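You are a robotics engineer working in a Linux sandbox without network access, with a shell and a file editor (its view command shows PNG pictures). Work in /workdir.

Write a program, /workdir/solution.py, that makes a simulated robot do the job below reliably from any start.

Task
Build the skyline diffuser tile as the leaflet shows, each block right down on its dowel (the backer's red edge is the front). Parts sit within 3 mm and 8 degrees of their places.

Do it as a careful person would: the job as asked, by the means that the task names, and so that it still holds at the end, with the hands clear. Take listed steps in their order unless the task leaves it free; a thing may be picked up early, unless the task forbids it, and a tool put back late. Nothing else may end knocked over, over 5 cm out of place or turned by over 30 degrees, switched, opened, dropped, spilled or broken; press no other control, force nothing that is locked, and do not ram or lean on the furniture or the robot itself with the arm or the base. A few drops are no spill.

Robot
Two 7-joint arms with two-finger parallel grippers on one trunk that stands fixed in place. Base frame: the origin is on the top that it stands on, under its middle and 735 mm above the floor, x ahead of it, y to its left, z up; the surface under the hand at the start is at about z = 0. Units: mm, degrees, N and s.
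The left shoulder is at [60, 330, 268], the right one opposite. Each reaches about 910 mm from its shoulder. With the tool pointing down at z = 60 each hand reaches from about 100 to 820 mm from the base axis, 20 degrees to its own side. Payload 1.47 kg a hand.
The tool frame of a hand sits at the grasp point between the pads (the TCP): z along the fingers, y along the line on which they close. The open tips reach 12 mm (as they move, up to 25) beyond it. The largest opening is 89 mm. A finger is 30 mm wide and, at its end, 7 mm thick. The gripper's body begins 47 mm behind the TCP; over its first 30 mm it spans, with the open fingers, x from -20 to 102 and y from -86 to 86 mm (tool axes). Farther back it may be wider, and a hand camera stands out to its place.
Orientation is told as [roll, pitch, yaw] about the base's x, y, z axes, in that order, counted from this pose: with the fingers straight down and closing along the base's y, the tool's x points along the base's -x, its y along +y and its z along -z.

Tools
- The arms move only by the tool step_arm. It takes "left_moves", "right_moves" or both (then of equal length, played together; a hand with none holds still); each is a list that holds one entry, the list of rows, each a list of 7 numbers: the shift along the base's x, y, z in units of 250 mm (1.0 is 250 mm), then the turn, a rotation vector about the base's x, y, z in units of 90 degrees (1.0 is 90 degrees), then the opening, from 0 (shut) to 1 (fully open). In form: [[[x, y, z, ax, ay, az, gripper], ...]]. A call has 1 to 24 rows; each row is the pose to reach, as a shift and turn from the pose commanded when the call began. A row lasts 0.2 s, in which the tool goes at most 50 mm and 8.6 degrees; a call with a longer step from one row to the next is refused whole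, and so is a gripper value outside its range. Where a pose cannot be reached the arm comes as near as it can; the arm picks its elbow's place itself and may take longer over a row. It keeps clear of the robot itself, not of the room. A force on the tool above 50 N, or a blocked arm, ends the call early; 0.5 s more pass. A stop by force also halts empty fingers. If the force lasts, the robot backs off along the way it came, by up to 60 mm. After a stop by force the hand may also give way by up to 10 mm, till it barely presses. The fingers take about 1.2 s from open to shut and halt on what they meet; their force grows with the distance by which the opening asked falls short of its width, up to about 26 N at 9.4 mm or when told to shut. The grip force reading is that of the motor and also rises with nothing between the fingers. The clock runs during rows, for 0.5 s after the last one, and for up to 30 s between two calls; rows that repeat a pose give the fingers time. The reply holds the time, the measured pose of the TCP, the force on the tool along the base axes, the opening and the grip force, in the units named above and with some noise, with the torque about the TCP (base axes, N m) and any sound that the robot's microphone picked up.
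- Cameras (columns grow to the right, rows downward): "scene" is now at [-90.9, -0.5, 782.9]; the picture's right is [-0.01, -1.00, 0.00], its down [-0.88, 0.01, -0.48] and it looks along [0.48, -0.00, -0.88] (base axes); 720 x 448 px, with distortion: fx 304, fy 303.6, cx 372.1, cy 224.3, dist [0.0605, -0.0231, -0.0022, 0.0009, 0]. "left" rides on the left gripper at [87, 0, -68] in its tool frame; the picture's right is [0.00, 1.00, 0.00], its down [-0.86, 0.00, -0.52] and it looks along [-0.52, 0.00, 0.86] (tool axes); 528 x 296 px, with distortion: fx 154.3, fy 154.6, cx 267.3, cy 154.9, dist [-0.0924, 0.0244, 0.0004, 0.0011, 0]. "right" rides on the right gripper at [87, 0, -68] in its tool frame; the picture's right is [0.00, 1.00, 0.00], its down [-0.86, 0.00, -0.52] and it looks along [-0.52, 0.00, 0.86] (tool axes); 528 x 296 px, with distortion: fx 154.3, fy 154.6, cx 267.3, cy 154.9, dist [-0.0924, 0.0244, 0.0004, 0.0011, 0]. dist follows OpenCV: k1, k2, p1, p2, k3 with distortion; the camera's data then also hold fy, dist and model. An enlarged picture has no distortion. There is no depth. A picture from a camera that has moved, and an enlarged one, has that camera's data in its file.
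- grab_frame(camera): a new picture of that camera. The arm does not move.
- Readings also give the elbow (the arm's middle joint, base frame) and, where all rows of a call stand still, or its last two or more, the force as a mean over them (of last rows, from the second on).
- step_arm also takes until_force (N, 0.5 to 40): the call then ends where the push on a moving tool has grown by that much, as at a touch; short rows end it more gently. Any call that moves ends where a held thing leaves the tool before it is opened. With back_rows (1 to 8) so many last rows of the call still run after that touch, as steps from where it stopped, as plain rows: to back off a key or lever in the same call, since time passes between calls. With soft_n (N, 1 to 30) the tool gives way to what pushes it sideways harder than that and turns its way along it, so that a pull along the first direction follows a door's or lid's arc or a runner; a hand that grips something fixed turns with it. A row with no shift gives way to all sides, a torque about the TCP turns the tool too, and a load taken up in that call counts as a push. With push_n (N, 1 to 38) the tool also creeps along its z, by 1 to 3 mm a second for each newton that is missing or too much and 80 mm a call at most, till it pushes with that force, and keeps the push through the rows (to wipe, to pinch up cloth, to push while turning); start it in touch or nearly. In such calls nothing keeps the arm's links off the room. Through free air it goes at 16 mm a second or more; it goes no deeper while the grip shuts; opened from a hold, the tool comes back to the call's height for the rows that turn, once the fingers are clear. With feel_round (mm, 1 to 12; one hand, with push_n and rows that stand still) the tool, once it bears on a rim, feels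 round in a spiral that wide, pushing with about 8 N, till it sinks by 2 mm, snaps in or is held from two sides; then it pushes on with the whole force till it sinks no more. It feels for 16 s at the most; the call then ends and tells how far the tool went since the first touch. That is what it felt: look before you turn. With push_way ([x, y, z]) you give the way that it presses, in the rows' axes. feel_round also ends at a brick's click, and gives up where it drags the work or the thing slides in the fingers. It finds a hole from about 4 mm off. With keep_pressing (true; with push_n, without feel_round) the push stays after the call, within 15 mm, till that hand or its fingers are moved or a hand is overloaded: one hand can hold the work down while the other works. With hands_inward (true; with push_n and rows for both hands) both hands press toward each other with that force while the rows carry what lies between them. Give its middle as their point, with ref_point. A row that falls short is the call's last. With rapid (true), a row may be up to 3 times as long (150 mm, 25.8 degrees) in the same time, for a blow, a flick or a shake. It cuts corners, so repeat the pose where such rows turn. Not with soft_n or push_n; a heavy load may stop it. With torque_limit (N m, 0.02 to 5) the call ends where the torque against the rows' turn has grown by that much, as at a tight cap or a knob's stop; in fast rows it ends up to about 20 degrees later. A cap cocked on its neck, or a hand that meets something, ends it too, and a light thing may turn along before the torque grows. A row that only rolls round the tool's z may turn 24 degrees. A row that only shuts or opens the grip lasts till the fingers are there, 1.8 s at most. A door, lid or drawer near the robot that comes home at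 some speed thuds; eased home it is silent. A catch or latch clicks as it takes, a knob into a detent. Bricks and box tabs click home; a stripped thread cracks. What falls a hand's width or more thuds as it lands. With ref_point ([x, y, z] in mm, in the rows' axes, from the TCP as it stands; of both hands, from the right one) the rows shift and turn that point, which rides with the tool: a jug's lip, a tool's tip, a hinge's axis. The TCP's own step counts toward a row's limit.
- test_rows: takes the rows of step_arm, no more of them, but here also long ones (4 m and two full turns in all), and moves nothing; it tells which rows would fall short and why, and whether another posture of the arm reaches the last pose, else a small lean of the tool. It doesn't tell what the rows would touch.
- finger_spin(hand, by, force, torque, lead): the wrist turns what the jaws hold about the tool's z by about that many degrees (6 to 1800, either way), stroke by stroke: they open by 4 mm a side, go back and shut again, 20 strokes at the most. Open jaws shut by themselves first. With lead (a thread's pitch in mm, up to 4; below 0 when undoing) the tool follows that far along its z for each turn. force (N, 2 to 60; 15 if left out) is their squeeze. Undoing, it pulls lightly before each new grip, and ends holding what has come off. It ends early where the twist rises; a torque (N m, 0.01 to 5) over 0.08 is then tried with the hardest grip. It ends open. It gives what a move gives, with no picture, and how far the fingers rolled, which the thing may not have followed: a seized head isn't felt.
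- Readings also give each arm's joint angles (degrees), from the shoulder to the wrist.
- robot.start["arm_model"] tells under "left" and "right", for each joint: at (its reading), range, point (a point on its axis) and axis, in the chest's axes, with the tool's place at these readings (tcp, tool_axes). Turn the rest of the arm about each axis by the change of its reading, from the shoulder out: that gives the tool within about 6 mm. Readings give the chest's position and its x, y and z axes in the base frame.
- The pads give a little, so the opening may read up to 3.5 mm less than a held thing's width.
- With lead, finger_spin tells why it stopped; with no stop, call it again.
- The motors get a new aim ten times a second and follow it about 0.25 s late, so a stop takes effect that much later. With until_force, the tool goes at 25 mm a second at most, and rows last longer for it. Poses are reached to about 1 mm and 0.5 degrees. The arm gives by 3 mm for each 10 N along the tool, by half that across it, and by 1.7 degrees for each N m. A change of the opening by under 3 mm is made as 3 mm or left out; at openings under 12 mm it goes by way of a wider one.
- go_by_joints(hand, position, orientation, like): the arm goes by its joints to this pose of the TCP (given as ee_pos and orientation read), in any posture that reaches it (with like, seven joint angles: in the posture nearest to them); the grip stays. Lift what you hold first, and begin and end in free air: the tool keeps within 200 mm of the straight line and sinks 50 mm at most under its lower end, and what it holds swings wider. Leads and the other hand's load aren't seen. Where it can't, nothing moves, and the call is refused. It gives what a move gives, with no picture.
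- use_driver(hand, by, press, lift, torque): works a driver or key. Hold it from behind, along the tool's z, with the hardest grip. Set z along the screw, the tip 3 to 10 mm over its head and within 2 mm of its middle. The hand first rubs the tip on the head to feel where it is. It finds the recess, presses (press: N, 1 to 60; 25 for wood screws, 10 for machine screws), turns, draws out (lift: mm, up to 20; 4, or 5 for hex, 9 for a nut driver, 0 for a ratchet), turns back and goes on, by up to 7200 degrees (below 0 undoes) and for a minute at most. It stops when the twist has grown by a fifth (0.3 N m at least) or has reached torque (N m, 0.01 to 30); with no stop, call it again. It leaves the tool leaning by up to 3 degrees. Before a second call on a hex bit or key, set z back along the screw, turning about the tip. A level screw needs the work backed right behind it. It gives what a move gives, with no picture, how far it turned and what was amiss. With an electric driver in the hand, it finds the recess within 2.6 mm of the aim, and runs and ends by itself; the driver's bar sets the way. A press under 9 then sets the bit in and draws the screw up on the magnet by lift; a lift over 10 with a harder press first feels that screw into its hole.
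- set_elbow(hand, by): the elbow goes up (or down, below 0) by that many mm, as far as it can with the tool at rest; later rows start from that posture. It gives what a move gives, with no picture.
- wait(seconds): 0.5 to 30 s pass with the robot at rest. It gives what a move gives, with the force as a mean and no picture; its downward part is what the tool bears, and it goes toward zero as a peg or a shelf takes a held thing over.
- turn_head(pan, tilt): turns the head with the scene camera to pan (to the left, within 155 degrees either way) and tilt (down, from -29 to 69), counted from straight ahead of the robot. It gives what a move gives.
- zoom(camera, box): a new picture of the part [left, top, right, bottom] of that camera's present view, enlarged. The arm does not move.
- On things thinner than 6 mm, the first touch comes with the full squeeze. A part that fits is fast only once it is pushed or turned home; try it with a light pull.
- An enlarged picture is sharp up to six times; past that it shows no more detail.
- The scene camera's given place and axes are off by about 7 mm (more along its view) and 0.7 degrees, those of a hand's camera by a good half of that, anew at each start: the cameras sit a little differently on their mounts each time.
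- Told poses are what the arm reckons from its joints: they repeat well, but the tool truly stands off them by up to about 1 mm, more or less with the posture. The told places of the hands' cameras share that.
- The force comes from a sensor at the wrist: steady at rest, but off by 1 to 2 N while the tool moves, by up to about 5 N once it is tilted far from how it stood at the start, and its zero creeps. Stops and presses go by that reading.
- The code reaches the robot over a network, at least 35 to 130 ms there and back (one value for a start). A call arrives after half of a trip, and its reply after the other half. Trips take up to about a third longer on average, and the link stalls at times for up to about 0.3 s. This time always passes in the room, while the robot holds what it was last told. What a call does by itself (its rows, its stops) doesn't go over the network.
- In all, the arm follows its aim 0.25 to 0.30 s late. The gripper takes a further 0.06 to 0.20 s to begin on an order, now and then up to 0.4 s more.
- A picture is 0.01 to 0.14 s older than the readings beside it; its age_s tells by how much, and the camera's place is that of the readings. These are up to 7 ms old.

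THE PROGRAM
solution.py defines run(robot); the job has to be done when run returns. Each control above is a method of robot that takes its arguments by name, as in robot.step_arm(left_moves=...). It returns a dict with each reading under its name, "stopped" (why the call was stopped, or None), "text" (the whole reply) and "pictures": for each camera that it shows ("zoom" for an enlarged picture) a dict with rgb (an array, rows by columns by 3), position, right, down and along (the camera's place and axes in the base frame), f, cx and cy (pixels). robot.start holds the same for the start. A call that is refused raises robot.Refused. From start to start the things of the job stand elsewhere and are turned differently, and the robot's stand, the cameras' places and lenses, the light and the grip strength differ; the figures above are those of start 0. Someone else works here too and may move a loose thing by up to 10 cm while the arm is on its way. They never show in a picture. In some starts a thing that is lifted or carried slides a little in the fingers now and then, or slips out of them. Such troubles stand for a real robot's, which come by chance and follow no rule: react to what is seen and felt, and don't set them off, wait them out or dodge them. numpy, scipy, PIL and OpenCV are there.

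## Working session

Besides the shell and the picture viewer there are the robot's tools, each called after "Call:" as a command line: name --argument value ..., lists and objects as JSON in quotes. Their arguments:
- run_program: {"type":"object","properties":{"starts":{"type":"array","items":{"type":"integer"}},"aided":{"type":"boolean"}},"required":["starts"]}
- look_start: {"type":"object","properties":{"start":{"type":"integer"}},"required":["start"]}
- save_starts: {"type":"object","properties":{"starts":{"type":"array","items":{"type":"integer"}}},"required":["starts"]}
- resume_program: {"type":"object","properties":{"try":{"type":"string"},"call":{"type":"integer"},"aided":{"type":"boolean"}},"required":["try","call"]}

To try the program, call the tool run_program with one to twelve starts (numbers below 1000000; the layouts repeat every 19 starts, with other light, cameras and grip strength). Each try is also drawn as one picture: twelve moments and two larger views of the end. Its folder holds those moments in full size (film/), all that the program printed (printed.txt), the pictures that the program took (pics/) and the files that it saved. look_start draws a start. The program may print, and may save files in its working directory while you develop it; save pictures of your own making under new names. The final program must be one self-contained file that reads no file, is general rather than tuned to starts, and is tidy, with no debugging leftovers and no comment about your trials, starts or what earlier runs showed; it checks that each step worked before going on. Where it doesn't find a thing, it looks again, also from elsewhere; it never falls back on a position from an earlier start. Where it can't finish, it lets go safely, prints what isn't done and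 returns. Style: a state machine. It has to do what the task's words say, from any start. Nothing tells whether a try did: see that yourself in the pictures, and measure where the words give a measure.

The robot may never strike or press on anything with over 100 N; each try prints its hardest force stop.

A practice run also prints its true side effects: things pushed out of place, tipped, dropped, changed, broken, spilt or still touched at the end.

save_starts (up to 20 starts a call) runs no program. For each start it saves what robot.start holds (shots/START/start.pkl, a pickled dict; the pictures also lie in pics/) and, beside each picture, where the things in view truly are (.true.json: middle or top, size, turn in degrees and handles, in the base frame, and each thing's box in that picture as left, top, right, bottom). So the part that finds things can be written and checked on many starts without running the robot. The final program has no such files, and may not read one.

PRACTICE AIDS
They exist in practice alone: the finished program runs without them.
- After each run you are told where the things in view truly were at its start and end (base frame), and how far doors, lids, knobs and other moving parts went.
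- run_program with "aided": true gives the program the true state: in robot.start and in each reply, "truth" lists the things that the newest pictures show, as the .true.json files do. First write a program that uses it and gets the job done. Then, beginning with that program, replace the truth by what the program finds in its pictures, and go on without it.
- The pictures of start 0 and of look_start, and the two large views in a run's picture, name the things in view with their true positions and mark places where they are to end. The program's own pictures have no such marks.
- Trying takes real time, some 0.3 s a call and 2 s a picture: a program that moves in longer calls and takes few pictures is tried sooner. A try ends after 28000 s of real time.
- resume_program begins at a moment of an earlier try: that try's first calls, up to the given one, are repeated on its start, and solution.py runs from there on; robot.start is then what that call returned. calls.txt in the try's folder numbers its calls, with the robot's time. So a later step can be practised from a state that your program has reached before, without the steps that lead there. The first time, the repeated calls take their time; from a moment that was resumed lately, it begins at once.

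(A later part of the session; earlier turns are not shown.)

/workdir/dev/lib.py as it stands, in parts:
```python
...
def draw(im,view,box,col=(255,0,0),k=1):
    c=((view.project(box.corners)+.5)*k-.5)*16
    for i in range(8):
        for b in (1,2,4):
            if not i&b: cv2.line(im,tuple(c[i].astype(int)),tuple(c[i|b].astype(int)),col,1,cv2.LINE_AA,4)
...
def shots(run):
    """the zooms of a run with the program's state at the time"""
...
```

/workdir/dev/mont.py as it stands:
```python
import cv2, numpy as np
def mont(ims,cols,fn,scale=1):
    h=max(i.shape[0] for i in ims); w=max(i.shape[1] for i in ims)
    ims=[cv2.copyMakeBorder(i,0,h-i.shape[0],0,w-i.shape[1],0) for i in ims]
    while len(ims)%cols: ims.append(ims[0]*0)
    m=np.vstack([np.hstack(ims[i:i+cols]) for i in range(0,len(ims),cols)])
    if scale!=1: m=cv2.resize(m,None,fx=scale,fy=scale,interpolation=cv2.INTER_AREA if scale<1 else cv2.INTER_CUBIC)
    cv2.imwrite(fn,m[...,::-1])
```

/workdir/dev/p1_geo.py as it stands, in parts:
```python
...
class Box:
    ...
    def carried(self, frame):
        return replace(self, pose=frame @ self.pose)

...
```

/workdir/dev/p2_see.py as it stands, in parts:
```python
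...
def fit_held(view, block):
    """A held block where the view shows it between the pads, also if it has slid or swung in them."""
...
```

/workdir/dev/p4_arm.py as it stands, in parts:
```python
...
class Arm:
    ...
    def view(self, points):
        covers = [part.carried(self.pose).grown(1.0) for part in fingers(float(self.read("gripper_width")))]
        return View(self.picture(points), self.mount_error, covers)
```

Call:
run_program --starts '[114,115,116,117,118,119,120,121,122,123,124,125]'

```text
start 114: the program ran to its end; ended at 963 s after 482 calls; force stops 0; side effects: none; picture: runs/018_start114/film.png
truly, at the start (base frame, mm): three-inch tile block middle [357.0, 267.0, 38.0], turned -100.0 degrees; one-inch tile block middle [265.0, 200.0, 13.0], turned -128.0 degrees; four-inch tile block middle [463.0, 235.0, 51.0], turned -110.0 degrees; two-inch tile block middle [245.0, 271.0, 25.0], turned -97.0 degrees; four-inch tile block middle [377.0, -244.0, 51.0], turned -75.0 degrees; two-inch tile block middle [235.0, -245.0, 25.0], turned -67.0 degrees; three-inch tile block middle [305.0, -243.0, 38.0], turned -93.0 degrees; one-inch tile block middle [162.0, -78.0, 13.0], turned -114.0 degrees; one-inch tile block middle [362.0, 203.0, 13.0], turned -86.0 degrees; three-inch tile block middle [289.0, 336.0, 38.0], turned -125.0 degrees; two-inch tile block middle [426.0, 173.0, 25.0], turned -88.0 degrees; four-inch tile block middle [475.0, 319.0, 51.0], turned -76.0 degrees; two-inch tile block middle [427.0, -175.0, 25.0], turned -103.0 degrees; four-inch tile block middle [414.0, -340.0, 51.0], turned 19.0 degrees; one-inch tile block middle [225.0, -135.0, 13.0], turned -75.0 degrees; three-inch tile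 block middle [301.0, -329.0, 38.0], turned -130.0 degrees
truly, at the end (base frame, mm): three-inch tile block middle [404.0, 61.0, 50.0], turned -96.0 degrees; one-inch tile block middle [326.0, 70.0, 25.0], turned -97.0 degrees; four-inch tile block middle [366.0, 66.0, 63.0], turned -96.0 degrees; two-inch tile block middle [288.0, 75.0, 37.0], turned -97.0 degrees; four-inch tile block middle [313.0, -46.0, 63.0], turned -96.0 degrees; two-inch tile block middle [318.0, -7.0, 37.0], turned -97.0 degrees; three-inch tile block middle [274.0, -42.0, 50.0], turned -97.0 degrees; one-inch tile block middle [279.0, -3.0, 25.0], turned -97.0 degrees; one-inch tile block middle [399.0, 22.0, 25.0], turned -97.0 degrees; three-inch tile block middle [322.0, 31.0, 50.0], turned -7.0 degrees; two-inch tile block middle [361.0, 27.0, 37.0], turned -97.0 degrees; four-inch tile block middle [284.0, 36.0, 63.0], turned -97.0 degrees; two-inch tile block middle [391.0, -55.0, 37.0], turned -96.0 degrees; four-inch tile block middle [395.0, -16.0, 63.0], turned 84.0 degrees; one-inch tile block middle [352.0, -51.0, 25.0], turned -97.0 degrees; three-inch tile block middle [356.0, -11.0, 50.0], turned -97.0 degrees
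The tile is built: all sixteen blocks are down on their dowels.
placed 16 real 957 cpu 151 62:seat>lost 64:choose>search 382:carry>lost 384:choose>search 443:grip>approach

start 115: the program ran to its end; ended at 636 s after 327 calls; force stops 0; side effects: none; picture: runs/018_start115/film.png
truly, at the start (base frame, mm): three-inch tile block middle [380.0, 271.0, 38.0], turned -88.0 degrees; one-inch tile block middle [287.0, 176.0, 13.0], turned -95.0 degrees; four-inch tile block middle [562.0, 200.0, 51.0], turned -86.0 degrees; two-inch tile block middle [201.0, 132.0, 25.0], turned -100.0 degrees; four-inch tile block middle [422.0, -270.0, 51.0], turned -118.0 degrees; two-inch tile block middle [203.0, -222.0, 25.0], turned 66.0 degrees; three-inch tile block middle [182.0, -114.0, 38.0], turned -102.0 degrees; one-inch tile block middle [247.0, -150.0, 13.0], turned -101.0 degrees; one-inch tile block middle [380.0, 145.0, 13.0], turned -90.0 degrees; three-inch tile block middle [310.0, 357.0, 38.0], turned -78.0 degrees; two-inch tile block middle [444.0, 154.0, 25.0], turned -105.0 degrees; four-inch tile block middle [499.0, 312.0, 51.0], turned -103.0 degrees; two-inch tile block middle [391.0, -192.0, 25.0], turned -127.0 degrees; four-inch tile block middle [482.0, -347.0, 51.0], turned -104.0 degrees; one-inch tile block middle [318.0, -185.0, 13.0], turned -92.0 degrees; three-inch tile block middle [195.0, -341.0, 38.0], turned 31.0 degrees
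truly, at the end (base frame, mm): three-inch tile block middle [404.0, 61.0, 50.0], turned -97.0 degrees; one-inch tile block middle [327.0, 71.0, 25.0], turned -96.0 degrees; four-inch tile block middle [284.0, 35.0, 63.0], turned -97.0 degrees; two-inch tile block middle [288.0, 75.0, 37.0], turned -97.0 degrees; four-inch tile block middle [314.0, -46.0, 63.0], turned -96.0 degrees; two-inch tile block middle [318.0, -8.0, 37.0], turned 84.0 degrees; three-inch tile block middle [275.0, -42.0, 50.0], turned -96.0 degrees; one-inch tile block middle [280.0, -3.0, 25.0], turned -97.0 degrees; one-inch tile block middle [400.0, 23.0, 25.0], turned -96.0 degrees; three-inch tile block middle [323.0, 31.0, 50.0], turned -96.0 degrees; two-inch tile block middle [361.0, 27.0, 37.0], turned -96.0 degrees; four-inch tile block middle [366.0, 66.0, 63.0], turned -97.0 degrees; two-inch tile block middle [391.0, -55.0, 37.0], turned -96.0 degrees; four-inch tile block middle [396.0, -16.0, 63.0], turned -97.0 degrees; one-inch tile block middle [353.0, -51.0, 25.0], turned -96.0 degrees; three-inch tile block middle [357.0, -11.0, 50.0], turned -7.0 degrees
The tile is built: all sixteen blocks are down on their dowels.
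placed 16 real 627 cpu 54 161:grip>approach 163:approach>choose 164:approach>choose

start 116: the program ran to its end; ended at 591 s after 315 calls; force stops 0; side effects: none; picture: runs/018_start116/film.png
truly, at the start (base frame, mm): three-inch tile block middle [371.0, 248.0, 38.0], turned -74.0 degrees; one-inch tile block middle [246.0, 216.0, 13.0], turned -92.0 degrees; four-inch tile block middle [515.0, 168.0, 51.0], turned -100.0 degrees; two-inch tile block middle [285.0, 280.0, 25.0], turned -120.0 degrees; four-inch tile block middle [399.0, -262.0, 51.0], turned -100.0 degrees; two-inch tile block middle [205.0, -223.0, 25.0], turned -91.0 degrees; three-inch tile block middle [301.0, -253.0, 38.0], turned -35.0 degrees; one-inch tile block middle [184.0, -101.0, 13.0], turned -131.0 degrees; one-inch tile block middle [357.0, 166.0, 13.0], turned -129.0 degrees; three-inch tile block middle [355.0, 345.0, 38.0], turned 141.0 degrees; two-inch tile block middle [427.0, 170.0, 25.0], turned -92.0 degrees; four-inch tile block middle [454.0, 236.0, 51.0], turned 152.0 degrees; two-inch tile block middle [421.0, -164.0, 25.0], turned -126.0 degrees; four-inch tile block middle [475.0, -355.0, 51.0], turned -113.0 degrees; one-inch tile block middle [325.0, -157.0, 13.0], turned -83.0 degrees; three-inch tile block middle [223.0, -304.0, 38.0], turned -69.0 degrees
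truly, at the end (base frame, mm): three-inch tile block middle [404.0, 62.0, 50.0], turned -97.0 degrees; one-inch tile block middle [400.0, 24.0, 25.0], turned -97.0 degrees; four-inch tile block middle [284.0, 36.0, 63.0], turned -97.0 degrees; two-inch tile block middle [288.0, 74.0, 37.0], turned -97.0 degrees; four-inch tile block middle [314.0, -45.0, 63.0], turned -97.0 degrees; two-inch tile block middle [318.0, -7.0, 37.0], turned -96.0 degrees; three-inch tile block middle [275.0, -41.0, 50.0], turned -7.0 degrees; one-inch tile block middle [279.0, -3.0, 25.0], turned -97.0 degrees; one-inch tile block middle [327.0, 70.0, 25.0], turned -96.0 degrees; three-inch tile block middle [323.0, 32.0, 50.0], turned 174.0 degrees; two-inch tile block middle [361.0, 28.0, 37.0], turned -6.0 degrees; four-inch tile block middle [366.0, 66.0, 63.0], turned 173.0 degrees; two-inch tile block middle [392.0, -54.0, 37.0], turned -97.0 degrees; four-inch tile block middle [396.0, -15.0, 63.0], turned -97.0 degrees; one-inch tile block middle [353.0, -50.0, 25.0], turned -96.0 degrees; three-inch tile block middle [357.0, -11.0, 50.0], turned -97.0 degrees
The tile is built: all sixteen blocks are down on their dowels.
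placed 16 real 555 cpu 45

start 117: the program ran to its end; ended at 629 s after 318 calls; force stops 0; side effects: none; picture: runs/018_start117/film.png
truly, at the start (base frame, mm): three-inch tile block middle [450.0, 251.0, 38.0], turned -77.0 degrees; one-inch tile block middle [292.0, 166.0, 13.0], turned -125.0 degrees; four-inch tile block middle [515.0, 208.0, 51.0], turned -75.0 degrees; two-inch tile block middle [249.0, 276.0, 25.0], turned -102.0 degrees; four-inch tile block middle [429.0, -244.0, 51.0], turned -82.0 degrees; two-inch tile block middle [103.0, -159.0, 25.0], turned -91.0 degrees; three-inch tile block middle [180.0, -140.0, 38.0], turned -97.0 degrees; one-inch tile block middle [260.0, -193.0, 13.0], turned -115.0 degrees; one-inch tile block middle [355.0, 175.0, 13.0], turned -97.0 degrees; three-inch tile block middle [473.0, 330.0, 38.0], turned 69.0 degrees; two-inch tile block middle [428.0, 169.0, 25.0], turned -108.0 degrees; four-inch tile block middle [589.0, 228.0, 51.0], turned -72.0 degrees; two-inch tile block middle [424.0, -170.0, 25.0], turned -103.0 degrees; four-inch tile block middle [389.0, -307.0, 51.0], turned -110.0 degrees; one-inch tile block middle [329.0, -171.0, 13.0], turned -105.0 degrees; three-inch tile block middle [249.0, -311.0, 38.0], turned -165.0 degrees
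truly, at the end (base frame, mm): three-inch tile block middle [405.0, 62.0, 50.0], turned -97.0 degrees; one-inch tile block middle [280.0, -2.0, 25.0], turned -97.0 degrees; four-inch tile block middle [366.0, 66.0, 63.0], turned -97.0 degrees; two-inch tile block middle [288.0, 76.0, 37.0], turned -97.0 degrees; four-inch tile block middle [314.0, -46.0, 63.0], turned -97.0 degrees; two-inch tile block middle [318.0, -7.0, 37.0], turned -96.0 degrees; three-inch tile block middle [275.0, -41.0, 50.0], turned -97.0 degrees; one-inch tile block middle [400.0, 23.0, 25.0], turned -97.0 degrees; one-inch tile block middle [327.0, 71.0, 25.0], turned -97.0 degrees; three-inch tile block middle [323.0, 32.0, 50.0], turned 83.0 degrees; two-inch tile block middle [361.0, 27.0, 37.0], turned -97.0 degrees; four-inch tile block middle [284.0, 36.0, 63.0], turned -97.0 degrees; two-inch tile block middle [391.0, -54.0, 37.0], turned -97.0 degrees; four-inch tile block middle [396.0, -15.0, 63.0], turned -97.0 degrees; one-inch tile block middle [352.0, -50.0, 25.0], turned -96.0 degrees; three-inch tile block middle [357.0, -11.0, 50.0], turned 174.0 degrees
The tile is built: all sixteen blocks are down on their dowels.
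placed 16 real 657 cpu 59

start 118: the program ran to its end; ended at 607 s after 330 calls; force stops 0; side effects: none; picture: runs/018_start118/film.png
truly, at the start (base frame, mm): three-inch tile block middle [380.0, 262.0, 38.0], turned -118.0 degrees; one-inch tile block middle [302.0, 240.0, 13.0], turned -69.0 degrees; four-inch tile block middle [465.0, 250.0, 51.0], turned -91.0 degrees; two-inch tile block middle [193.0, 273.0, 25.0], turned -66.0 degrees; four-inch tile block middle [488.0, -218.0, 51.0], turned -50.0 degrees; two-inch tile block middle [111.0, -159.0, 25.0], turned -105.0 degrees; three-inch tile block middle [377.0, -247.0, 38.0], turned 98.0 degrees; one-inch tile block middle [182.0, -71.0, 13.0], turned -77.0 degrees; one-inch tile block middle [268.0, 152.0, 13.0], turned -77.0 degrees; three-inch tile block middle [413.0, 346.0, 38.0], turned -178.0 degrees; two-inch tile block middle [435.0, 177.0, 25.0], turned -84.0 degrees; four-inch tile block middle [490.0, 362.0, 51.0], turned -71.0 degrees; two-inch tile block middle [419.0, -151.0, 25.0], turned -83.0 degrees; four-inch tile block middle [435.0, -335.0, 51.0], turned -58.0 degrees; one-inch tile block middle [254.0, -160.0, 13.0], turned -100.0 degrees; three-inch tile block middle [236.0, -342.0, 38.0], turned -111.0 degrees
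truly, at the end (base frame, mm): three-inch tile block middle [404.0, 62.0, 50.0], turned -97.0 degrees; one-inch tile block middle [399.0, 22.0, 25.0], turned -97.0 degrees; four-inch tile block middle [365.0, 66.0, 63.0], turned -97.0 degrees; two-inch tile block middle [288.0, 74.0, 37.0], turned -97.0 degrees; four-inch tile block middle [395.0, -16.0, 63.0], turned -7.0 degrees; two-inch tile block middle [318.0, -7.0, 37.0], turned -97.0 degrees; three-inch tile block middle [274.0, -42.0, 50.0], turned 83.0 degrees; one-inch tile block middle [278.0, -2.0, 25.0], turned -97.0 degrees; one-inch tile block middle [327.0, 70.0, 25.0], turned -97.0 degrees; three-inch tile block middle [322.0, 31.0, 50.0], turned 173.0 degrees; two-inch tile block middle [361.0, 27.0, 37.0], turned -97.0 degrees; four-inch tile block middle [283.0, 36.0, 63.0], turned -96.0 degrees; two-inch tile block middle [390.0, -55.0, 37.0], turned -97.0 degrees; four-inch tile block middle [313.0, -46.0, 63.0], turned -7.0 degrees; one-inch tile block middle [351.0, -51.0, 25.0], turned -97.0 degrees; three-inch tile block middle [356.0, -12.0, 50.0], turned -97.0 degrees
The tile is built: all sixteen blocks are down on their dowels.
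placed 16 real 566 cpu 39 141:grip>approach 143:approach>choose 166:grip>choose

start 119: the program ran to its end; ended at 777 s after 418 calls; force stops 0; side effects: none; picture: runs/018_start119/film.png
truly, at the start (base frame, mm): three-inch tile block middle [376.0, 263.0, 38.0], turned -89.0 degrees; one-inch tile block middle [164.0, 165.0, 13.0], turned -62.0 degrees; four-inch tile block middle [443.0, 237.0, 51.0], turned -85.0 degrees; two-inch tile block middle [170.0, 242.0, 25.0], turned -95.0 degrees; four-inch tile block middle [453.0, -201.0, 51.0], turned -59.0 degrees; two-inch tile block middle [276.0, -228.0, 25.0], turned -68.0 degrees; three-inch tile block middle [347.0, -247.0, 38.0], turned -88.0 degrees; one-inch tile block middle [234.0, -147.0, 13.0], turned -81.0 degrees; one-inch tile block middle [307.0, 198.0, 13.0], turned -68.0 degrees; three-inch tile block middle [322.0, 400.0, 38.0], turned -68.0 degrees; two-inch tile block middle [426.0, 179.0, 25.0], turned -91.0 degrees; four-inch tile block middle [486.0, 365.0, 51.0], turned -77.0 degrees; two-inch tile block middle [385.0, -169.0, 25.0], turned 44.0 degrees; four-inch tile block middle [462.0, -311.0, 51.0], turned -77.0 degrees; one-inch tile block middle [305.0, -165.0, 13.0], turned -93.0 degrees; three-inch tile block middle [197.0, -301.0, 38.0], turned -80.0 degrees
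truly, at the end (base frame, mm): three-inch tile block middle [405.0, 62.0, 50.0], turned -96.0 degrees; one-inch tile block middle [400.0, 23.0, 25.0], turned -96.0 degrees; four-inch tile block middle [366.0, 67.0, 63.0], turned -97.0 degrees; two-inch tile block middle [289.0, 75.0, 37.0], turned -96.0 degrees; four-inch tile block middle [396.0, -15.0, 63.0], turned -6.0 degrees; two-inch tile block middle [318.0, -6.0, 37.0], turned -97.0 degrees; three-inch tile block middle [275.0, -41.0, 50.0], turned -96.0 degrees; one-inch tile block middle [280.0, -2.0, 25.0], turned -96.0 degrees; one-inch tile block middle [327.0, 71.0, 25.0], turned -96.0 degrees; three-inch tile block middle [323.0, 32.0, 50.0], turned -96.0 degrees; two-inch tile block middle [361.0, 28.0, 37.0], turned -96.0 degrees; four-inch tile block middle [283.0, 37.0, 63.0], turned -97.0 degrees; two-inch tile block middle [391.0, -54.0, 37.0], turned 84.0 degrees; four-inch tile block middle [313.0, -45.0, 63.0], turned -96.0 degrees; one-inch tile block middle [352.0, -50.0, 25.0], turned -95.0 degrees; three-inch tile block middle [357.0, -11.0, 50.0], turned -97.0 degrees
The tile is built: all sixteen blocks are down on their dowels.
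placed 16 real 762 cpu 45 90:seat>carry 106:seat>carry 122:seat>reroute 221:seat>carry 237:seat>carry

start 120: the program ran to its end; ended at 593 s after 318 calls; force stops 0; side effects: none; picture: runs/018_start120/film.png
truly, at the start (base frame, mm): three-inch tile block middle [332.0, 319.0, 38.0], turned -84.0 degrees; one-inch tile block middle [124.0, 143.0, 13.0], turned 161.0 degrees; four-inch tile block middle [450.0, 246.0, 51.0], turned -101.0 degrees; two-inch tile block middle [140.0, 253.0, 25.0], turned -121.0 degrees; four-inch tile block middle [367.0, -210.0, 51.0], turned -99.0 degrees; two-inch tile block middle [101.0, -151.0, 25.0], turned -111.0 degrees; three-inch tile block middle [285.0, -188.0, 38.0], turned 99.0 degrees; one-inch tile block middle [207.0, -102.0, 13.0], turned -93.0 degrees; one-inch tile block middle [324.0, 198.0, 13.0], turned -91.0 degrees; three-inch tile block middle [363.0, 454.0, 38.0], turned 133.0 degrees; two-inch tile block middle [382.0, 221.0, 25.0], turned -79.0 degrees; four-inch tile block middle [464.0, 398.0, 51.0], turned -80.0 degrees; two-inch tile block middle [347.0, -96.0, 25.0], turned 174.0 degrees; four-inch tile block middle [355.0, -315.0, 51.0], turned -115.0 degrees; one-inch tile block middle [278.0, -127.0, 13.0], turned -76.0 degrees; three-inch tile block middle [179.0, -289.0, 38.0], turned -90.0 degrees
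truly, at the end (base frame, mm): three-inch tile block middle [355.0, 111.0, 50.0], turned -97.0 degrees; one-inch tile block middle [350.0, 72.0, 25.0], turned 173.0 degrees; four-inch tile block middle [316.0, 116.0, 63.0], turned -97.0 degrees; two-inch tile block middle [268.0, 43.0, 37.0], turned 174.0 degrees; four-inch tile block middle [264.0, 4.0, 63.0], turned -96.0 degrees; two-inch tile block middle [238.0, 125.0, 37.0], turned -96.0 degrees; three-inch tile block middle [225.0, 8.0, 50.0], turned 83.0 degrees; one-inch tile block middle [302.0, -1.0, 25.0], turned -96.0 degrees; one-inch tile block middle [277.0, 120.0, 25.0], turned -97.0 degrees; three-inch tile block middle [272.0, 81.0, 50.0], turned 173.0 degrees; two-inch tile block middle [311.0, 77.0, 37.0], turned -97.0 degrees; four-inch tile block middle [345.0, 34.0, 63.0], turned -97.0 degrees; two-inch tile block middle [341.0, -5.0, 37.0], turned 173.0 degrees; four-inch tile block middle [234.0, 86.0, 63.0], turned -97.0 degrees; one-inch tile block middle [229.0, 47.0, 25.0], turned -97.0 degrees; three-inch tile block middle [306.0, 38.0, 50.0], turned -96.0 degrees
The tile is built: all sixteen blocks are down on their dowels.
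placed 16 real 590 cpu 44 135:grip>choose 223:grip>choose

start 121: the program ran to its end; ended at 642 s after 343 calls; force stops 0; side effects: none; picture: runs/018_start121/film.png
truly, at the start (base frame, mm): three-inch tile block middle [418.0, 256.0, 38.0], turned -103.0 degrees; one-inch tile block middle [250.0, 202.0, 13.0], turned -97.0 degrees; four-inch tile block middle [574.0, 205.0, 51.0], turned -91.0 degrees; two-inch tile block middle [202.0, 284.0, 25.0], turned -51.0 degrees; four-inch tile block middle [412.0, -238.0, 51.0], turned -100.0 degrees; two-inch tile block middle [193.0, -223.0, 25.0], turned -70.0 degrees; three-inch tile block middle [299.0, -237.0, 38.0], turned -72.0 degrees; one-inch tile block middle [192.0, -16.0, 13.0], turned -143.0 degrees; one-inch tile block middle [366.0, 164.0, 13.0], turned -116.0 degrees; three-inch tile block middle [370.0, 343.0, 38.0], turned -120.0 degrees; two-inch tile block middle [430.0, 187.0, 25.0], turned -105.0 degrees; four-inch tile block middle [563.0, 295.0, 51.0], turned -107.0 degrees; two-inch tile block middle [405.0, -138.0, 25.0], turned -102.0 degrees; four-inch tile block middle [397.0, -306.0, 51.0], turned -69.0 degrees; one-inch tile block middle [221.0, -133.0, 13.0], turned -82.0 degrees; three-inch tile block middle [236.0, -301.0, 38.0], turned -86.0 degrees
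truly, at the end (base frame, mm): three-inch tile block middle [404.0, 62.0, 50.0], turned -97.0 degrees; one-inch tile block middle [400.0, 23.0, 25.0], turned -97.0 degrees; four-inch tile block middle [283.0, 37.0, 63.0], turned -97.0 degrees; two-inch tile block middle [288.0, 76.0, 37.0], turned -97.0 degrees; four-inch tile block middle [313.0, -45.0, 63.0], turned -97.0 degrees; two-inch tile block middle [318.0, -6.0, 37.0], turned -97.0 degrees; three-inch tile block middle [274.0, -40.0, 50.0], turned -97.0 degrees; one-inch tile block middle [278.0, -2.0, 25.0], turned 173.0 degrees; one-inch tile block middle [327.0, 71.0, 25.0], turned -97.0 degrees; three-inch tile block middle [322.0, 32.0, 50.0], turned -97.0 degrees; two-inch tile block middle [361.0, 28.0, 37.0], turned -97.0 degrees; four-inch tile block middle [366.0, 67.0, 63.0], turned 173.0 degrees; two-inch tile block middle [390.0, -55.0, 37.0], turned -97.0 degrees; four-inch tile block middle [395.0, -16.0, 63.0], turned -6.0 degrees; one-inch tile block middle [351.0, -49.0, 25.0], turned -96.0 degrees; three-inch tile block middle [356.0, -11.0, 50.0], turned -97.0 degrees
The tile is built: all sixteen blocks are down on their dowels.
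placed 16 real 600 cpu 45 54:grip>approach 56:approach>choose 290:carry>lost 292:choose>search

start 122: the program ran to its end; ended at 753 s after 383 calls; force stops 0; side effects: none; picture: runs/018_start122/film.png
truly, at the start (base frame, mm): three-inch tile block middle [384.0, 250.0, 38.0], turned 173.0 degrees; one-inch tile block middle [247.0, 229.0, 13.0], turned -84.0 degrees; four-inch tile block middle [472.0, 265.0, 51.0], turned -95.0 degrees; two-inch tile block middle [172.0, 195.0, 25.0], turned -131.0 degrees; four-inch tile block middle [409.0, -263.0, 51.0], turned 21.0 degrees; two-inch tile block middle [313.0, -310.0, 25.0], turned 84.0 degrees; three-inch tile block middle [320.0, -240.0, 38.0], turned -85.0 degrees; one-inch tile block middle [168.0, -140.0, 13.0], turned -110.0 degrees; one-inch tile block middle [283.0, 158.0, 13.0], turned -75.0 degrees; three-inch tile block middle [336.0, 333.0, 38.0], turned -115.0 degrees; two-inch tile block middle [447.0, 201.0, 25.0], turned -103.0 degrees; four-inch tile block middle [454.0, 345.0, 51.0], turned -132.0 degrees; two-inch tile block middle [378.0, -179.0, 25.0], turned -92.0 degrees; four-inch tile block middle [387.0, -374.0, 51.0], turned -82.0 degrees; one-inch tile block middle [294.0, -127.0, 13.0], turned -88.0 degrees; three-inch tile block middle [217.0, -351.0, 38.0], turned -121.0 degrees
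truly, at the end (base frame, mm): three-inch tile block middle [405.0, 62.0, 50.0], turned 173.0 degrees; one-inch tile block middle [400.0, 24.0, 25.0], turned -97.0 degrees; four-inch tile block middle [366.0, 67.0, 63.0], turned -97.0 degrees; two-inch tile block middle [289.0, 76.0, 37.0], turned -97.0 degrees; four-inch tile block middle [313.0, -45.0, 63.0], turned -7.0 degrees; two-inch tile block middle [318.0, -6.0, 37.0], turned 84.0 degrees; three-inch tile block middle [274.0, -40.0, 50.0], turned -97.0 degrees; one-inch tile block middle [352.0, -50.0, 25.0], turned -97.0 degrees; one-inch tile block middle [327.0, 71.0, 25.0], turned -97.0 degrees; three-inch tile block middle [323.0, 32.0, 50.0], turned -97.0 degrees; two-inch tile block middle [362.0, 28.0, 37.0], turned -7.0 degrees; four-inch tile block middle [284.0, 37.0, 63.0], turned -97.0 degrees; two-inch tile block middle [391.0, -54.0, 37.0], turned -97.0 degrees; four-inch tile block middle [395.0, -15.0, 63.0], turned -97.0 degrees; one-inch tile block middle [279.0, -2.0, 25.0], turned -97.0 degrees; three-inch tile block middle [357.0, -11.0, 50.0], turned 174.0 degrees
The tile is built: all sixteen blocks are down on their dowels.
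placed 16 real 764 cpu 112 31:choose>search 99:grip>approach 101:approach>choose

start 123: the program ran to its end; ended at 1025 s after 433 calls; force stops 0; side effects: none; picture: runs/018_start123/film.png
truly, at the start (base frame, mm): three-inch tile block middle [256.0, 265.0, 38.0], turned -101.0 degrees; one-inch tile block middle [156.0, 226.0, 13.0], turned -91.0 degrees; four-inch tile block middle [334.0, 253.0, 51.0], turned -98.0 degrees; two-inch tile block middle [122.0, 167.0, 25.0], turned -97.0 degrees; four-inch tile block middle [301.0, -259.0, 51.0], turned -108.0 degrees; two-inch tile block middle [22.0, -185.0, 25.0], turned -100.0 degrees; three-inch tile block middle [216.0, -251.0, 38.0], turned -94.0 degrees; one-inch tile block middle [67.0, -95.0, 13.0], turned -83.0 degrees; one-inch tile block middle [294.0, 167.0, 13.0], turned -96.0 degrees; three-inch tile block middle [337.0, 315.0, 38.0], turned -99.0 degrees; two-inch tile block middle [354.0, 164.0, 25.0], turned -86.0 degrees; four-inch tile block middle [458.0, 235.0, 51.0], turned -69.0 degrees; two-inch tile block middle [330.0, -175.0, 25.0], turned -93.0 degrees; four-inch tile block middle [326.0, -325.0, 51.0], turned -104.0 degrees; one-inch tile block middle [170.0, -175.0, 13.0], turned -96.0 degrees; three-inch tile block middle [245.0, -342.0, 38.0], turned -102.0 degrees
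truly, at the end (base frame, mm): three-inch tile block middle [222.0, 32.0, 50.0], turned -96.0 degrees; one-inch tile block middle [227.0, 70.0, 25.0], turned -96.0 degrees; four-inch tile block middle [266.0, 66.0, 63.0], turned -97.0 degrees; two-inch tile block middle [188.0, 75.0, 37.0], turned -7.0 degrees; four-inch tile block middle [295.0, -16.0, 63.0], turned -97.0 degrees; two-inch tile block middle [217.0, -7.0, 37.0], turned -97.0 degrees; three-inch tile block middle [174.0, -41.0, 50.0], turned -97.0 degrees; one-inch tile block middle [179.0, -3.0, 25.0], turned -96.0 degrees; one-inch tile block middle [300.0, 23.0, 25.0], turned -96.0 degrees; three-inch tile block middle [304.0, 61.0, 50.0], turned -97.0 degrees; two-inch tile block middle [261.0, 27.0, 37.0], turned -96.0 degrees; four-inch tile block middle [183.0, 36.0, 63.0], turned -97.0 degrees; two-inch tile block middle [291.0, -55.0, 37.0], turned -96.0 degrees; four-inch tile block middle [213.0, -46.0, 63.0], turned -97.0 degrees; one-inch tile block middle [252.0, -51.0, 25.0], turned -96.0 degrees; three-inch tile block middle [256.0, -11.0, 50.0], turned -97.0 degrees
The tile is built: all sixteen blocks are down on their dowels.
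placed 16 real 1050 cpu 229 52:grip>choose 55:grip>choose 58:grip>choose 61:grip>choose 169:carry>lost 171:choose>search 203:grip>choose 207:grip>choose 211:grip>choose 214:grip>choose 302:grip>choose 322:approach>choose

start 124: the program ran to its end; ended at 693 s after 346 calls; force stops 0; side effects: none; picture: runs/018_start124/film.png
truly, at the start (base frame, mm): three-inch tile block middle [357.0, 169.0, 38.0], turned -87.0 degrees; one-inch tile block middle [271.0, 84.0, 13.0], turned -107.0 degrees; four-inch tile block middle [445.0, 170.0, 51.0], turned -95.0 degrees; two-inch tile block middle [166.0, 40.0, 25.0], turned -104.0 degrees; four-inch tile block middle [427.0, -339.0, 51.0], turned -108.0 degrees; two-inch tile block middle [115.0, -241.0, 25.0], turned -74.0 degrees; three-inch tile block middle [316.0, -339.0, 38.0], turned 34.0 degrees; one-inch tile block middle [126.0, -177.0, 13.0], turned -81.0 degrees; one-inch tile block middle [378.0, 98.0, 13.0], turned -137.0 degrees; three-inch tile block middle [324.0, 280.0, 38.0], turned -88.0 degrees; two-inch tile block middle [447.0, 78.0, 25.0], turned -111.0 degrees; four-inch tile block middle [457.0, 269.0, 51.0], turned -136.0 degrees; two-inch tile block middle [453.0, -231.0, 25.0], turned -117.0 degrees; four-inch tile block middle [382.0, -466.0, 51.0], turned -99.0 degrees; one-inch tile block middle [386.0, -273.0, 13.0], turned -69.0 degrees; three-inch tile block middle [301.0, -420.0, 38.0], turned -96.0 degrees
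truly, at the end (base frame, mm): three-inch tile block middle [405.0, -38.0, 50.0], turned -97.0 degrees; one-inch tile block middle [327.0, -29.0, 25.0], turned -97.0 degrees; four-inch tile block middle [366.0, -33.0, 63.0], turned -97.0 degrees; two-inch tile block middle [288.0, -24.0, 37.0], turned -97.0 degrees; four-inch tile block middle [314.0, -145.0, 63.0], turned -96.0 degrees; two-inch tile block middle [318.0, -107.0, 37.0], turned 174.0 degrees; three-inch tile block middle [357.0, -111.0, 50.0], turned -7.0 degrees; one-inch tile block middle [279.0, -102.0, 25.0], turned -96.0 degrees; one-inch tile block middle [400.0, -77.0, 25.0], turned -97.0 degrees; three-inch tile block middle [323.0, -68.0, 50.0], turned -97.0 degrees; two-inch tile block middle [362.0, -72.0, 37.0], turned -96.0 degrees; four-inch tile block middle [284.0, -63.0, 63.0], turned -97.0 degrees; two-inch tile block middle [391.0, -154.0, 37.0], turned -97.0 degrees; four-inch tile block middle [396.0, -116.0, 63.0], turned -96.0 degrees; one-inch tile block middle [352.0, -150.0, 25.0], turned -96.0 degrees; three-inch tile block middle [275.0, -141.0, 50.0], turned -97.0 degrees
The tile is built: all sixteen blocks are down on their dowels.
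placed 16 real 670 cpu 51 33:approach>choose 39:grip>approach 41:approach>choose 177:grip>choose

start 125: the program ran to its end; ended at 617 s after 329 calls; force stops 0; side effects: none; picture: runs/018_start125/film.png
truly, at the start (base frame, mm): three-inch tile block middle [353.0, 263.0, 38.0], turned -88.0 degrees; one-inch tile block middle [283.0, 158.0, 13.0], turned -87.0 degrees; four-inch tile block middle [515.0, 257.0, 51.0], turned -116.0 degrees; two-inch tile block middle [211.0, 166.0, 25.0], turned -124.0 degrees; four-inch tile block middle [378.0, -257.0, 51.0], turned -123.0 degrees; two-inch tile block middle [188.0, -206.0, 25.0], turned -94.0 degrees; three-inch tile block middle [294.0, -253.0, 38.0], turned -86.0 degrees; one-inch tile block middle [127.0, -54.0, 13.0], turned -126.0 degrees; one-inch tile block middle [341.0, 157.0, 13.0], turned -96.0 degrees; three-inch tile block middle [317.0, 345.0, 38.0], turned -75.0 degrees; two-inch tile block middle [485.0, 190.0, 25.0], turned 89.0 degrees; four-inch tile block middle [448.0, 262.0, 51.0], turned -104.0 degrees; two-inch tile block middle [417.0, -142.0, 25.0], turned -97.0 degrees; four-inch tile block middle [303.0, -381.0, 51.0], turned -91.0 degrees; one-inch tile block middle [291.0, -176.0, 13.0], turned -100.0 degrees; three-inch tile block middle [215.0, -352.0, 38.0], turned -86.0 degrees
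truly, at the end (base frame, mm): three-inch tile block middle [405.0, 62.0, 50.0], turned -96.0 degrees; one-inch tile block middle [400.0, 23.0, 25.0], turned -97.0 degrees; four-inch tile block middle [396.0, -16.0, 63.0], turned -96.0 degrees; two-inch tile block middle [288.0, 75.0, 37.0], turned -97.0 degrees; four-inch tile block middle [314.0, -46.0, 63.0], turned -97.0 degrees; two-inch tile block middle [318.0, -7.0, 37.0], turned -96.0 degrees; three-inch tile block middle [275.0, -41.0, 50.0], turned -96.0 degrees; one-inch tile block middle [280.0, -2.0, 25.0], turned -97.0 degrees; one-inch tile block middle [327.0, 71.0, 25.0], turned -97.0 degrees; three-inch tile block middle [323.0, 32.0, 50.0], turned -96.0 degrees; two-inch tile block middle [362.0, 27.0, 37.0], turned 84.0 degrees; four-inch tile block middle [366.0, 66.0, 63.0], turned -97.0 degrees; two-inch tile block middle [391.0, -55.0, 37.0], turned -96.0 degrees; four-inch tile block middle [284.0, 36.0, 63.0], turned -96.0 degrees; one-inch tile block middle [352.0, -50.0, 25.0], turned -97.0 degrees; three-inch tile block middle [357.0, -12.0, 50.0], turned -96.0 degrees
The tile is built: all sixteen blocks are down on their dowels.
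placed 16 real 597 cpu 49 91:grip>approach 93:approach>choose 149:grip>choose
```

```bash
cd /workdir/runs; ls 018_start119; cut -c1-420 018_start119/trace.txt | grep -v -e 'choose->' -e 'approach->' | head -70
```

```text
calls.txt
film
film.png
log.pkl
pics
printed.txt
solution.py
trace.txt
3 t4 cpu0.4 find_backer->CALIBRATE  
28 t44 cpu3.3 calibrate->READ_PLAN [339.4  10.4] -6.70 [ -1.9   2.9 -10.7  -0.2   0.1  -0.3] [340.1  11. ] -6.35 [ 1.9  5.4 -6.9  0.5  0.3 -0.3] scene [-5.4 -3.9  2.9  0.4  0.  -0.1] 
29 t44 cpu0.4 read_plan->SURVEY OBPGPGOBBOGPGPBO [595.5  47.1 126.6] 
31 t44 cpu3.4 survey->CHOOSE  miss[0, 0, 0, 0] 
44 t71 cpu0.2 aim->SEAT held [-0.6  0.1  0. ] [ 0.   0.2 -0. ] ['tile[ 0.3 -1. ] -0.12 s0.96']
46 t75 cpu0.0 seat->RELEASE off [ 0.4 -0.5 -0.1] ['[-0.1 -0.1 11.8]>[ 0.4 -0.5 -0.1] c[-19.6  17.6]']
61 t105 cpu0.2 aim->SEAT held [0.  0.  0.1] [-0.  -0.2 -0. ] ['tile[ 1.  -0.1] -0.14 s0.93']
62 t108 cpu0.0 seat->RELEASE off [ 0.1 -0.5  0.1] 
79 t143 cpu0.2 aim->SEAT held [-2.3 -0.   4.9] [ 0. 11.  0.] ['tile[0.6 0. ] -0.16 s0.93']
90 t161 cpu0.0 seat->CARRY off [-0.1  0.2 40.2] ['[-0.  -0.2 19.6]>[-0.  -0.3 19.5] c[-3.2 -1.7]', '[ 0.8  0.8 19.7]>[ 1.2  1.2 19.6] c[-1.7 -8.9]', '[ 1.6  1.5 19.9]>[ 1.8  1.8 19.8] c[-4.3 -8.9]']
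95 t167 cpu0.3 aim->SEAT held [-2.1 -0.1  4.9] [ 0. 11.  0.] ['tile[1.1 0.1] -0.17 s0.82']
106 t185 cpu0.0 seat->CARRY off [-1.3  0.  41. ] ['[ 0.5 -0.1 19.3]>[ 0.5  0.  19.3] c[-2.2 -3.7]', '[ 0.1  0.9 19.3]>[ 0.   1.  19.3] c[-4.4 -9.2]', '[ 0.3  1.4 19.3]>[ 0.6  1.7 19.1] c[-2.5 -0.6]']
111 t192 cpu0.2 aim->SEAT held [-1.8 -0.1  4.9] [ 0. 11.  0.] ['tile[0.9 0.2] -0.17 s0.83']
122 t210 cpu0.0 seat->REROUTE off [ 0.3 -2.7 41.4] ['[-0.2 -0.1 18.9]>[ 0.   0.1 18.8] c[-5.2  6.3]', '[ 0.8 -0.9 18.9]>[ 0.8 -1.1 18.8] c[-1.   1.3]', '[ 1.9 -0.8 18.7]>[ 2.2 -0.9 18.6] c[-5.6 -0.6]']
122 t210 cpu0.0 reroute->CARRY right k0 [ 306.2 -164.4   12.7] up1.0 tilt0 g2.4 c5.1 -> [145.  -39.   12.7] 
126 t215 cpu0.2 aim->SET_DOWN held [-1.9 -0.2  5. ] [ 0. 11.  0.] 
127 t219 cpu0.0 set_down->RELEASE off [-0.3  1.   6.5] 
142 t244 cpu0.2 aim->SEAT held [1.3 0.  0.1] [ 0.  -0.2  0. ] ['tile[0.9 0.2] -0.09 s0.90']
144 t248 cpu0.0 seat->RELEASE off [-0.7  0.4  0.2] ['[-0.2 -0.1 12.4]>[-0.7  0.4  0.2] c[-8.  -8.5]']
159 t274 cpu0.2 aim->SEAT held [ 2.3 -0.  -0.4] [-0. -0.  0.] ['tile[ 0.3 -0.2] 0.07 s0.98']
160 t278 cpu0.0 seat->RELEASE off [-0.2 -0.   0.1] 
176 t310 cpu0.3 aim->SEAT held [ 0.2 -0.  -0.2] [-0.   0.1  0. ] ['tile[ 0.4 -0.6] -0.03 s0.92']
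177 t314 cpu0.0 seat->RELEASE off [ 0.3 -0.4  0.1] 
193 t342 cpu0.2 aim->SEAT held [ 2.4 -0.   0.1] [ 0.  0. -0.] ['tile[ 1.2 -1.2] -0.04 s0.93']
194 t346 cpu0.0 seat->RELEASE off [ 0.1  0.4 -0.1] 
210 t374 cpu0.2 aim->SEAT held [ 6.4 -0.  -7.9] [ 0.   3.1 -0. ] ['tile[ 0.2 -0.3] -0.15 s0.93']
221 t396 cpu0.0 seat->CARRY off [-2.4 -1.9 54.9] ['[ 0.1  0.3 13.9]>[ 0.2  0.1 13.6] c[14.1 17.4]', '[-0.6 -1.1 14.1]>[-0.3 -0.9 13.4] c[19.7 23.2]', '[-0.7 -0.7 13.9]>[-0.6 -0.6 13.6] c[14.8 12. ]']
226 t401 cpu0.2 aim->SEAT held [ 6.7  0.1 -7.9] [ 0.   3.1 -0. ] ['tile[ 0.1 -0.5] -0.19 s0.86']
237 t423 cpu0.0 seat->CARRY off [-1.5 -1.8 54.5] ['[ 0.7  0.6 14.3]>[ 0.6  0.4 13.9] c[14.3 15.2]', '[-0.1  0.3 14.1]>[-0.   0.4 13.7] c[17.  18.3]', '[-0.7 -1.4 14.3]>[-0.3 -0.7 13.6] c[13.2 16.4]']
243 t430 cpu0.2 aim->SEAT held [ 1.2 -0.1  0.5] [0.  0.3 0. ] ['tile[ 0.3 -0.2] -0.18 s0.82']
245 t437 cpu0.0 seat->RELEASE off [0.2 0.2 0.6] ['[-0.4 -0.3 25.3]>[0.2 0.2 0.6] c[-7.6 -7.3]']
260 t462 cpu0.2 aim->SEAT held [ 1.9 -0.1 -0.8] [-0.  0.  0.] ['tile[ 0.4 -0.6] -0.30 s0.87']
262 t467 cpu0.0 seat->RELEASE off [-0.1 -0.5  0.1] ['[-0.2 -0.2 11. ]>[-0.1 -0.5  0.1] c[-19.2 -14.4]']
277 t496 cpu0.2 aim->SEAT held [ 0.8 -0.1 -0.4] [-0.   0.2  0. ] ['tile[1.4 0.1] -0.14 s0.95']
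279 t502 cpu0.0 seat->RELEASE off [0.5 0.5 0.1] 
295 t528 cpu0.2 aim->SEAT held [ 0.1  0.1 -0. ] [ 0.   0.1 -0. ] ['tile[ 0.2 -0. ] 0.06 s0.84']
297 t535 cpu0.0 seat->RELEASE off [ 0.5 -0.5 -0. ] 
313 t561 cpu0.2 aim->SEAT held [-0.3  0.   0.1] [ 0. -0. -0.] ['tile[0.7 0.1] -0.22 s0.97']
315 t568 cpu0.0 seat->RELEASE off [ 0.1 -0.6  0.7] 
331 t594 cpu0.2 aim->SEAT held [ 0.   0.1 -0.1] [ 0.  -0.1 -0. ] ['tile[ 0.6 -0.1] -0.05 s0.79']
337 t610 cpu0.0 seat->RELEASE off [-0.1  0.9  0.1] ['[ 0.5 -0.7 50.6]>[-0.  -0.3 50.1] c[  9.4 -22.6]']
352 t635 cpu0.2 aim->SEAT held [-0.2  0.   0.1] [-0.   0.2 -0. ] ['tile[0.4 0. ] -0.16 s0.83']
354 t644 cpu0.0 seat->RELEASE off [ 0.  -0.4  0.2] 
370 t670 cpu0.2 aim->SEAT held [ 0.6 -0.1 -0.1] [-0.   0.1  0. ] ['tile[0.8 0.2] -0.23 s0.85']
372 t679 cpu0.0 seat->RELEASE off [ 0.1 -0.2  0.1] 
388 t710 cpu0.3 aim->SEAT held [ 0.  -0.1 -0. ] [-0.   0.1  0. ] ['tile[0.4 0.4] -0.01 s0.92']
390 t718 cpu0.0 seat->RELEASE off [-0.3  0.1  0.3] 
405 t741 cpu0.2 aim->SEAT held [ 1.  -0.1 -0.1] [0. 0. 0.] ['tile[0.6 0.6] -0.17 s0.84']
407 t750 cpu0.0 seat->RELEASE off [ 0.2  0.6 -0.1] 
The tile is built: all sixteen blocks are down on their dowels.
418 t776 cpu0.4 inspect->DONE  
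```

```bash
cd /workdir/dev; cat v5.py; cat > v10.py <<'E'
from lib import *
import sys
run=sys.argv[1]; ims=[]
for call in map(int,sys.argv[2:]):
    s=[s for s in shots(run) if s.state=='aim' and s.call<=call][-1]
    v=s.view(); b=s.held.carried(s.tool); f=fit_held(v,b)
    im=cv2.resize(s.pic['rgb'],None,fx=1.3,fy=1.3); raw=im.copy(); draw(im,v,b,(0,255,0),1.3); draw(im,v,f,(255,0,0),1.3); ims.append(np.vstack([raw,im]))
cv2.imwrite('/tmp/a.png',np.hstack([cv2.copyMakeBorder(i,0,max(j.shape[0] for j in ims)-i.shape[0],0,0,0) for i in ims])[...,::-1])
E
python3 v10.py 018_start119 79 210
```

```text
from lib import *
import sys
def fit_held2(view, block):
    def fit(start, slide, swing, creases=True):
        spread = (3, 0.1, slide, 0.1, swing, 0.1)
        return fit_box([view], start, (4, 2, 1, 0.7), spread, in_base_axes=False, creases=creases)
    out=[fit(block,.15,.15,False),fit(block,.15,.15)]
    for swings, freedom in (((0,), 0.15), ((0, 6, -6, 14, -14), 4)):
        starts = [block.nudged(0, 0, -slide, 0, swing, 0) for slide in (0, 5, 10, 15) for swing in swings]
        out.append(max((fit(start, 4, freedom) for start in starts), key=lambda fit: fit[1]))
    return out
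rows=[]
for run in sys.argv[1:]:
    for s in shots(run):
        if s.state!='aim' or not s.truth: continue
        v=s.view(); b0=s.held.carried(s.tool); F=fit_held2(v,b0)
        T=s.truth; T=T['things'] if isinstance(T,dict) else T
        t=min(T,key=lambda t:np.linalg.norm(np.array(t['centre'])-b0.pose.p))
        e=lambda b:s.tool.R.T@(b.pose.p-t['centre'])
        rows.append([*e(b0),*np.concatenate([[*e(b),sc,np.linalg.norm(turn_between(b0.pose.R,b.pose.R))] for b,sc in F])])
        if np.abs(e(b0)).max()>1.8 or max(F[2][1],F[3][1])>F[1][1]+.08 or t['tilt']>1: print(run[:3],run[9:],s.call,'k',b0.kind,'tilt',t['tilt'],'prior',e(b0).round(1),*[f'| {e(b).round(1)} s{sc:.2f} r{np.linalg.norm(turn_between(b0.pose.R,b.pose.R)):.1f}' for b,sc in F])
R=np.array(rows); ok=np.abs(R[:,:3]).max(1)<1.8
print(len(R),ok.sum()); print('mean',R[ok].mean(0)); print('std',R[ok].std(0))
```

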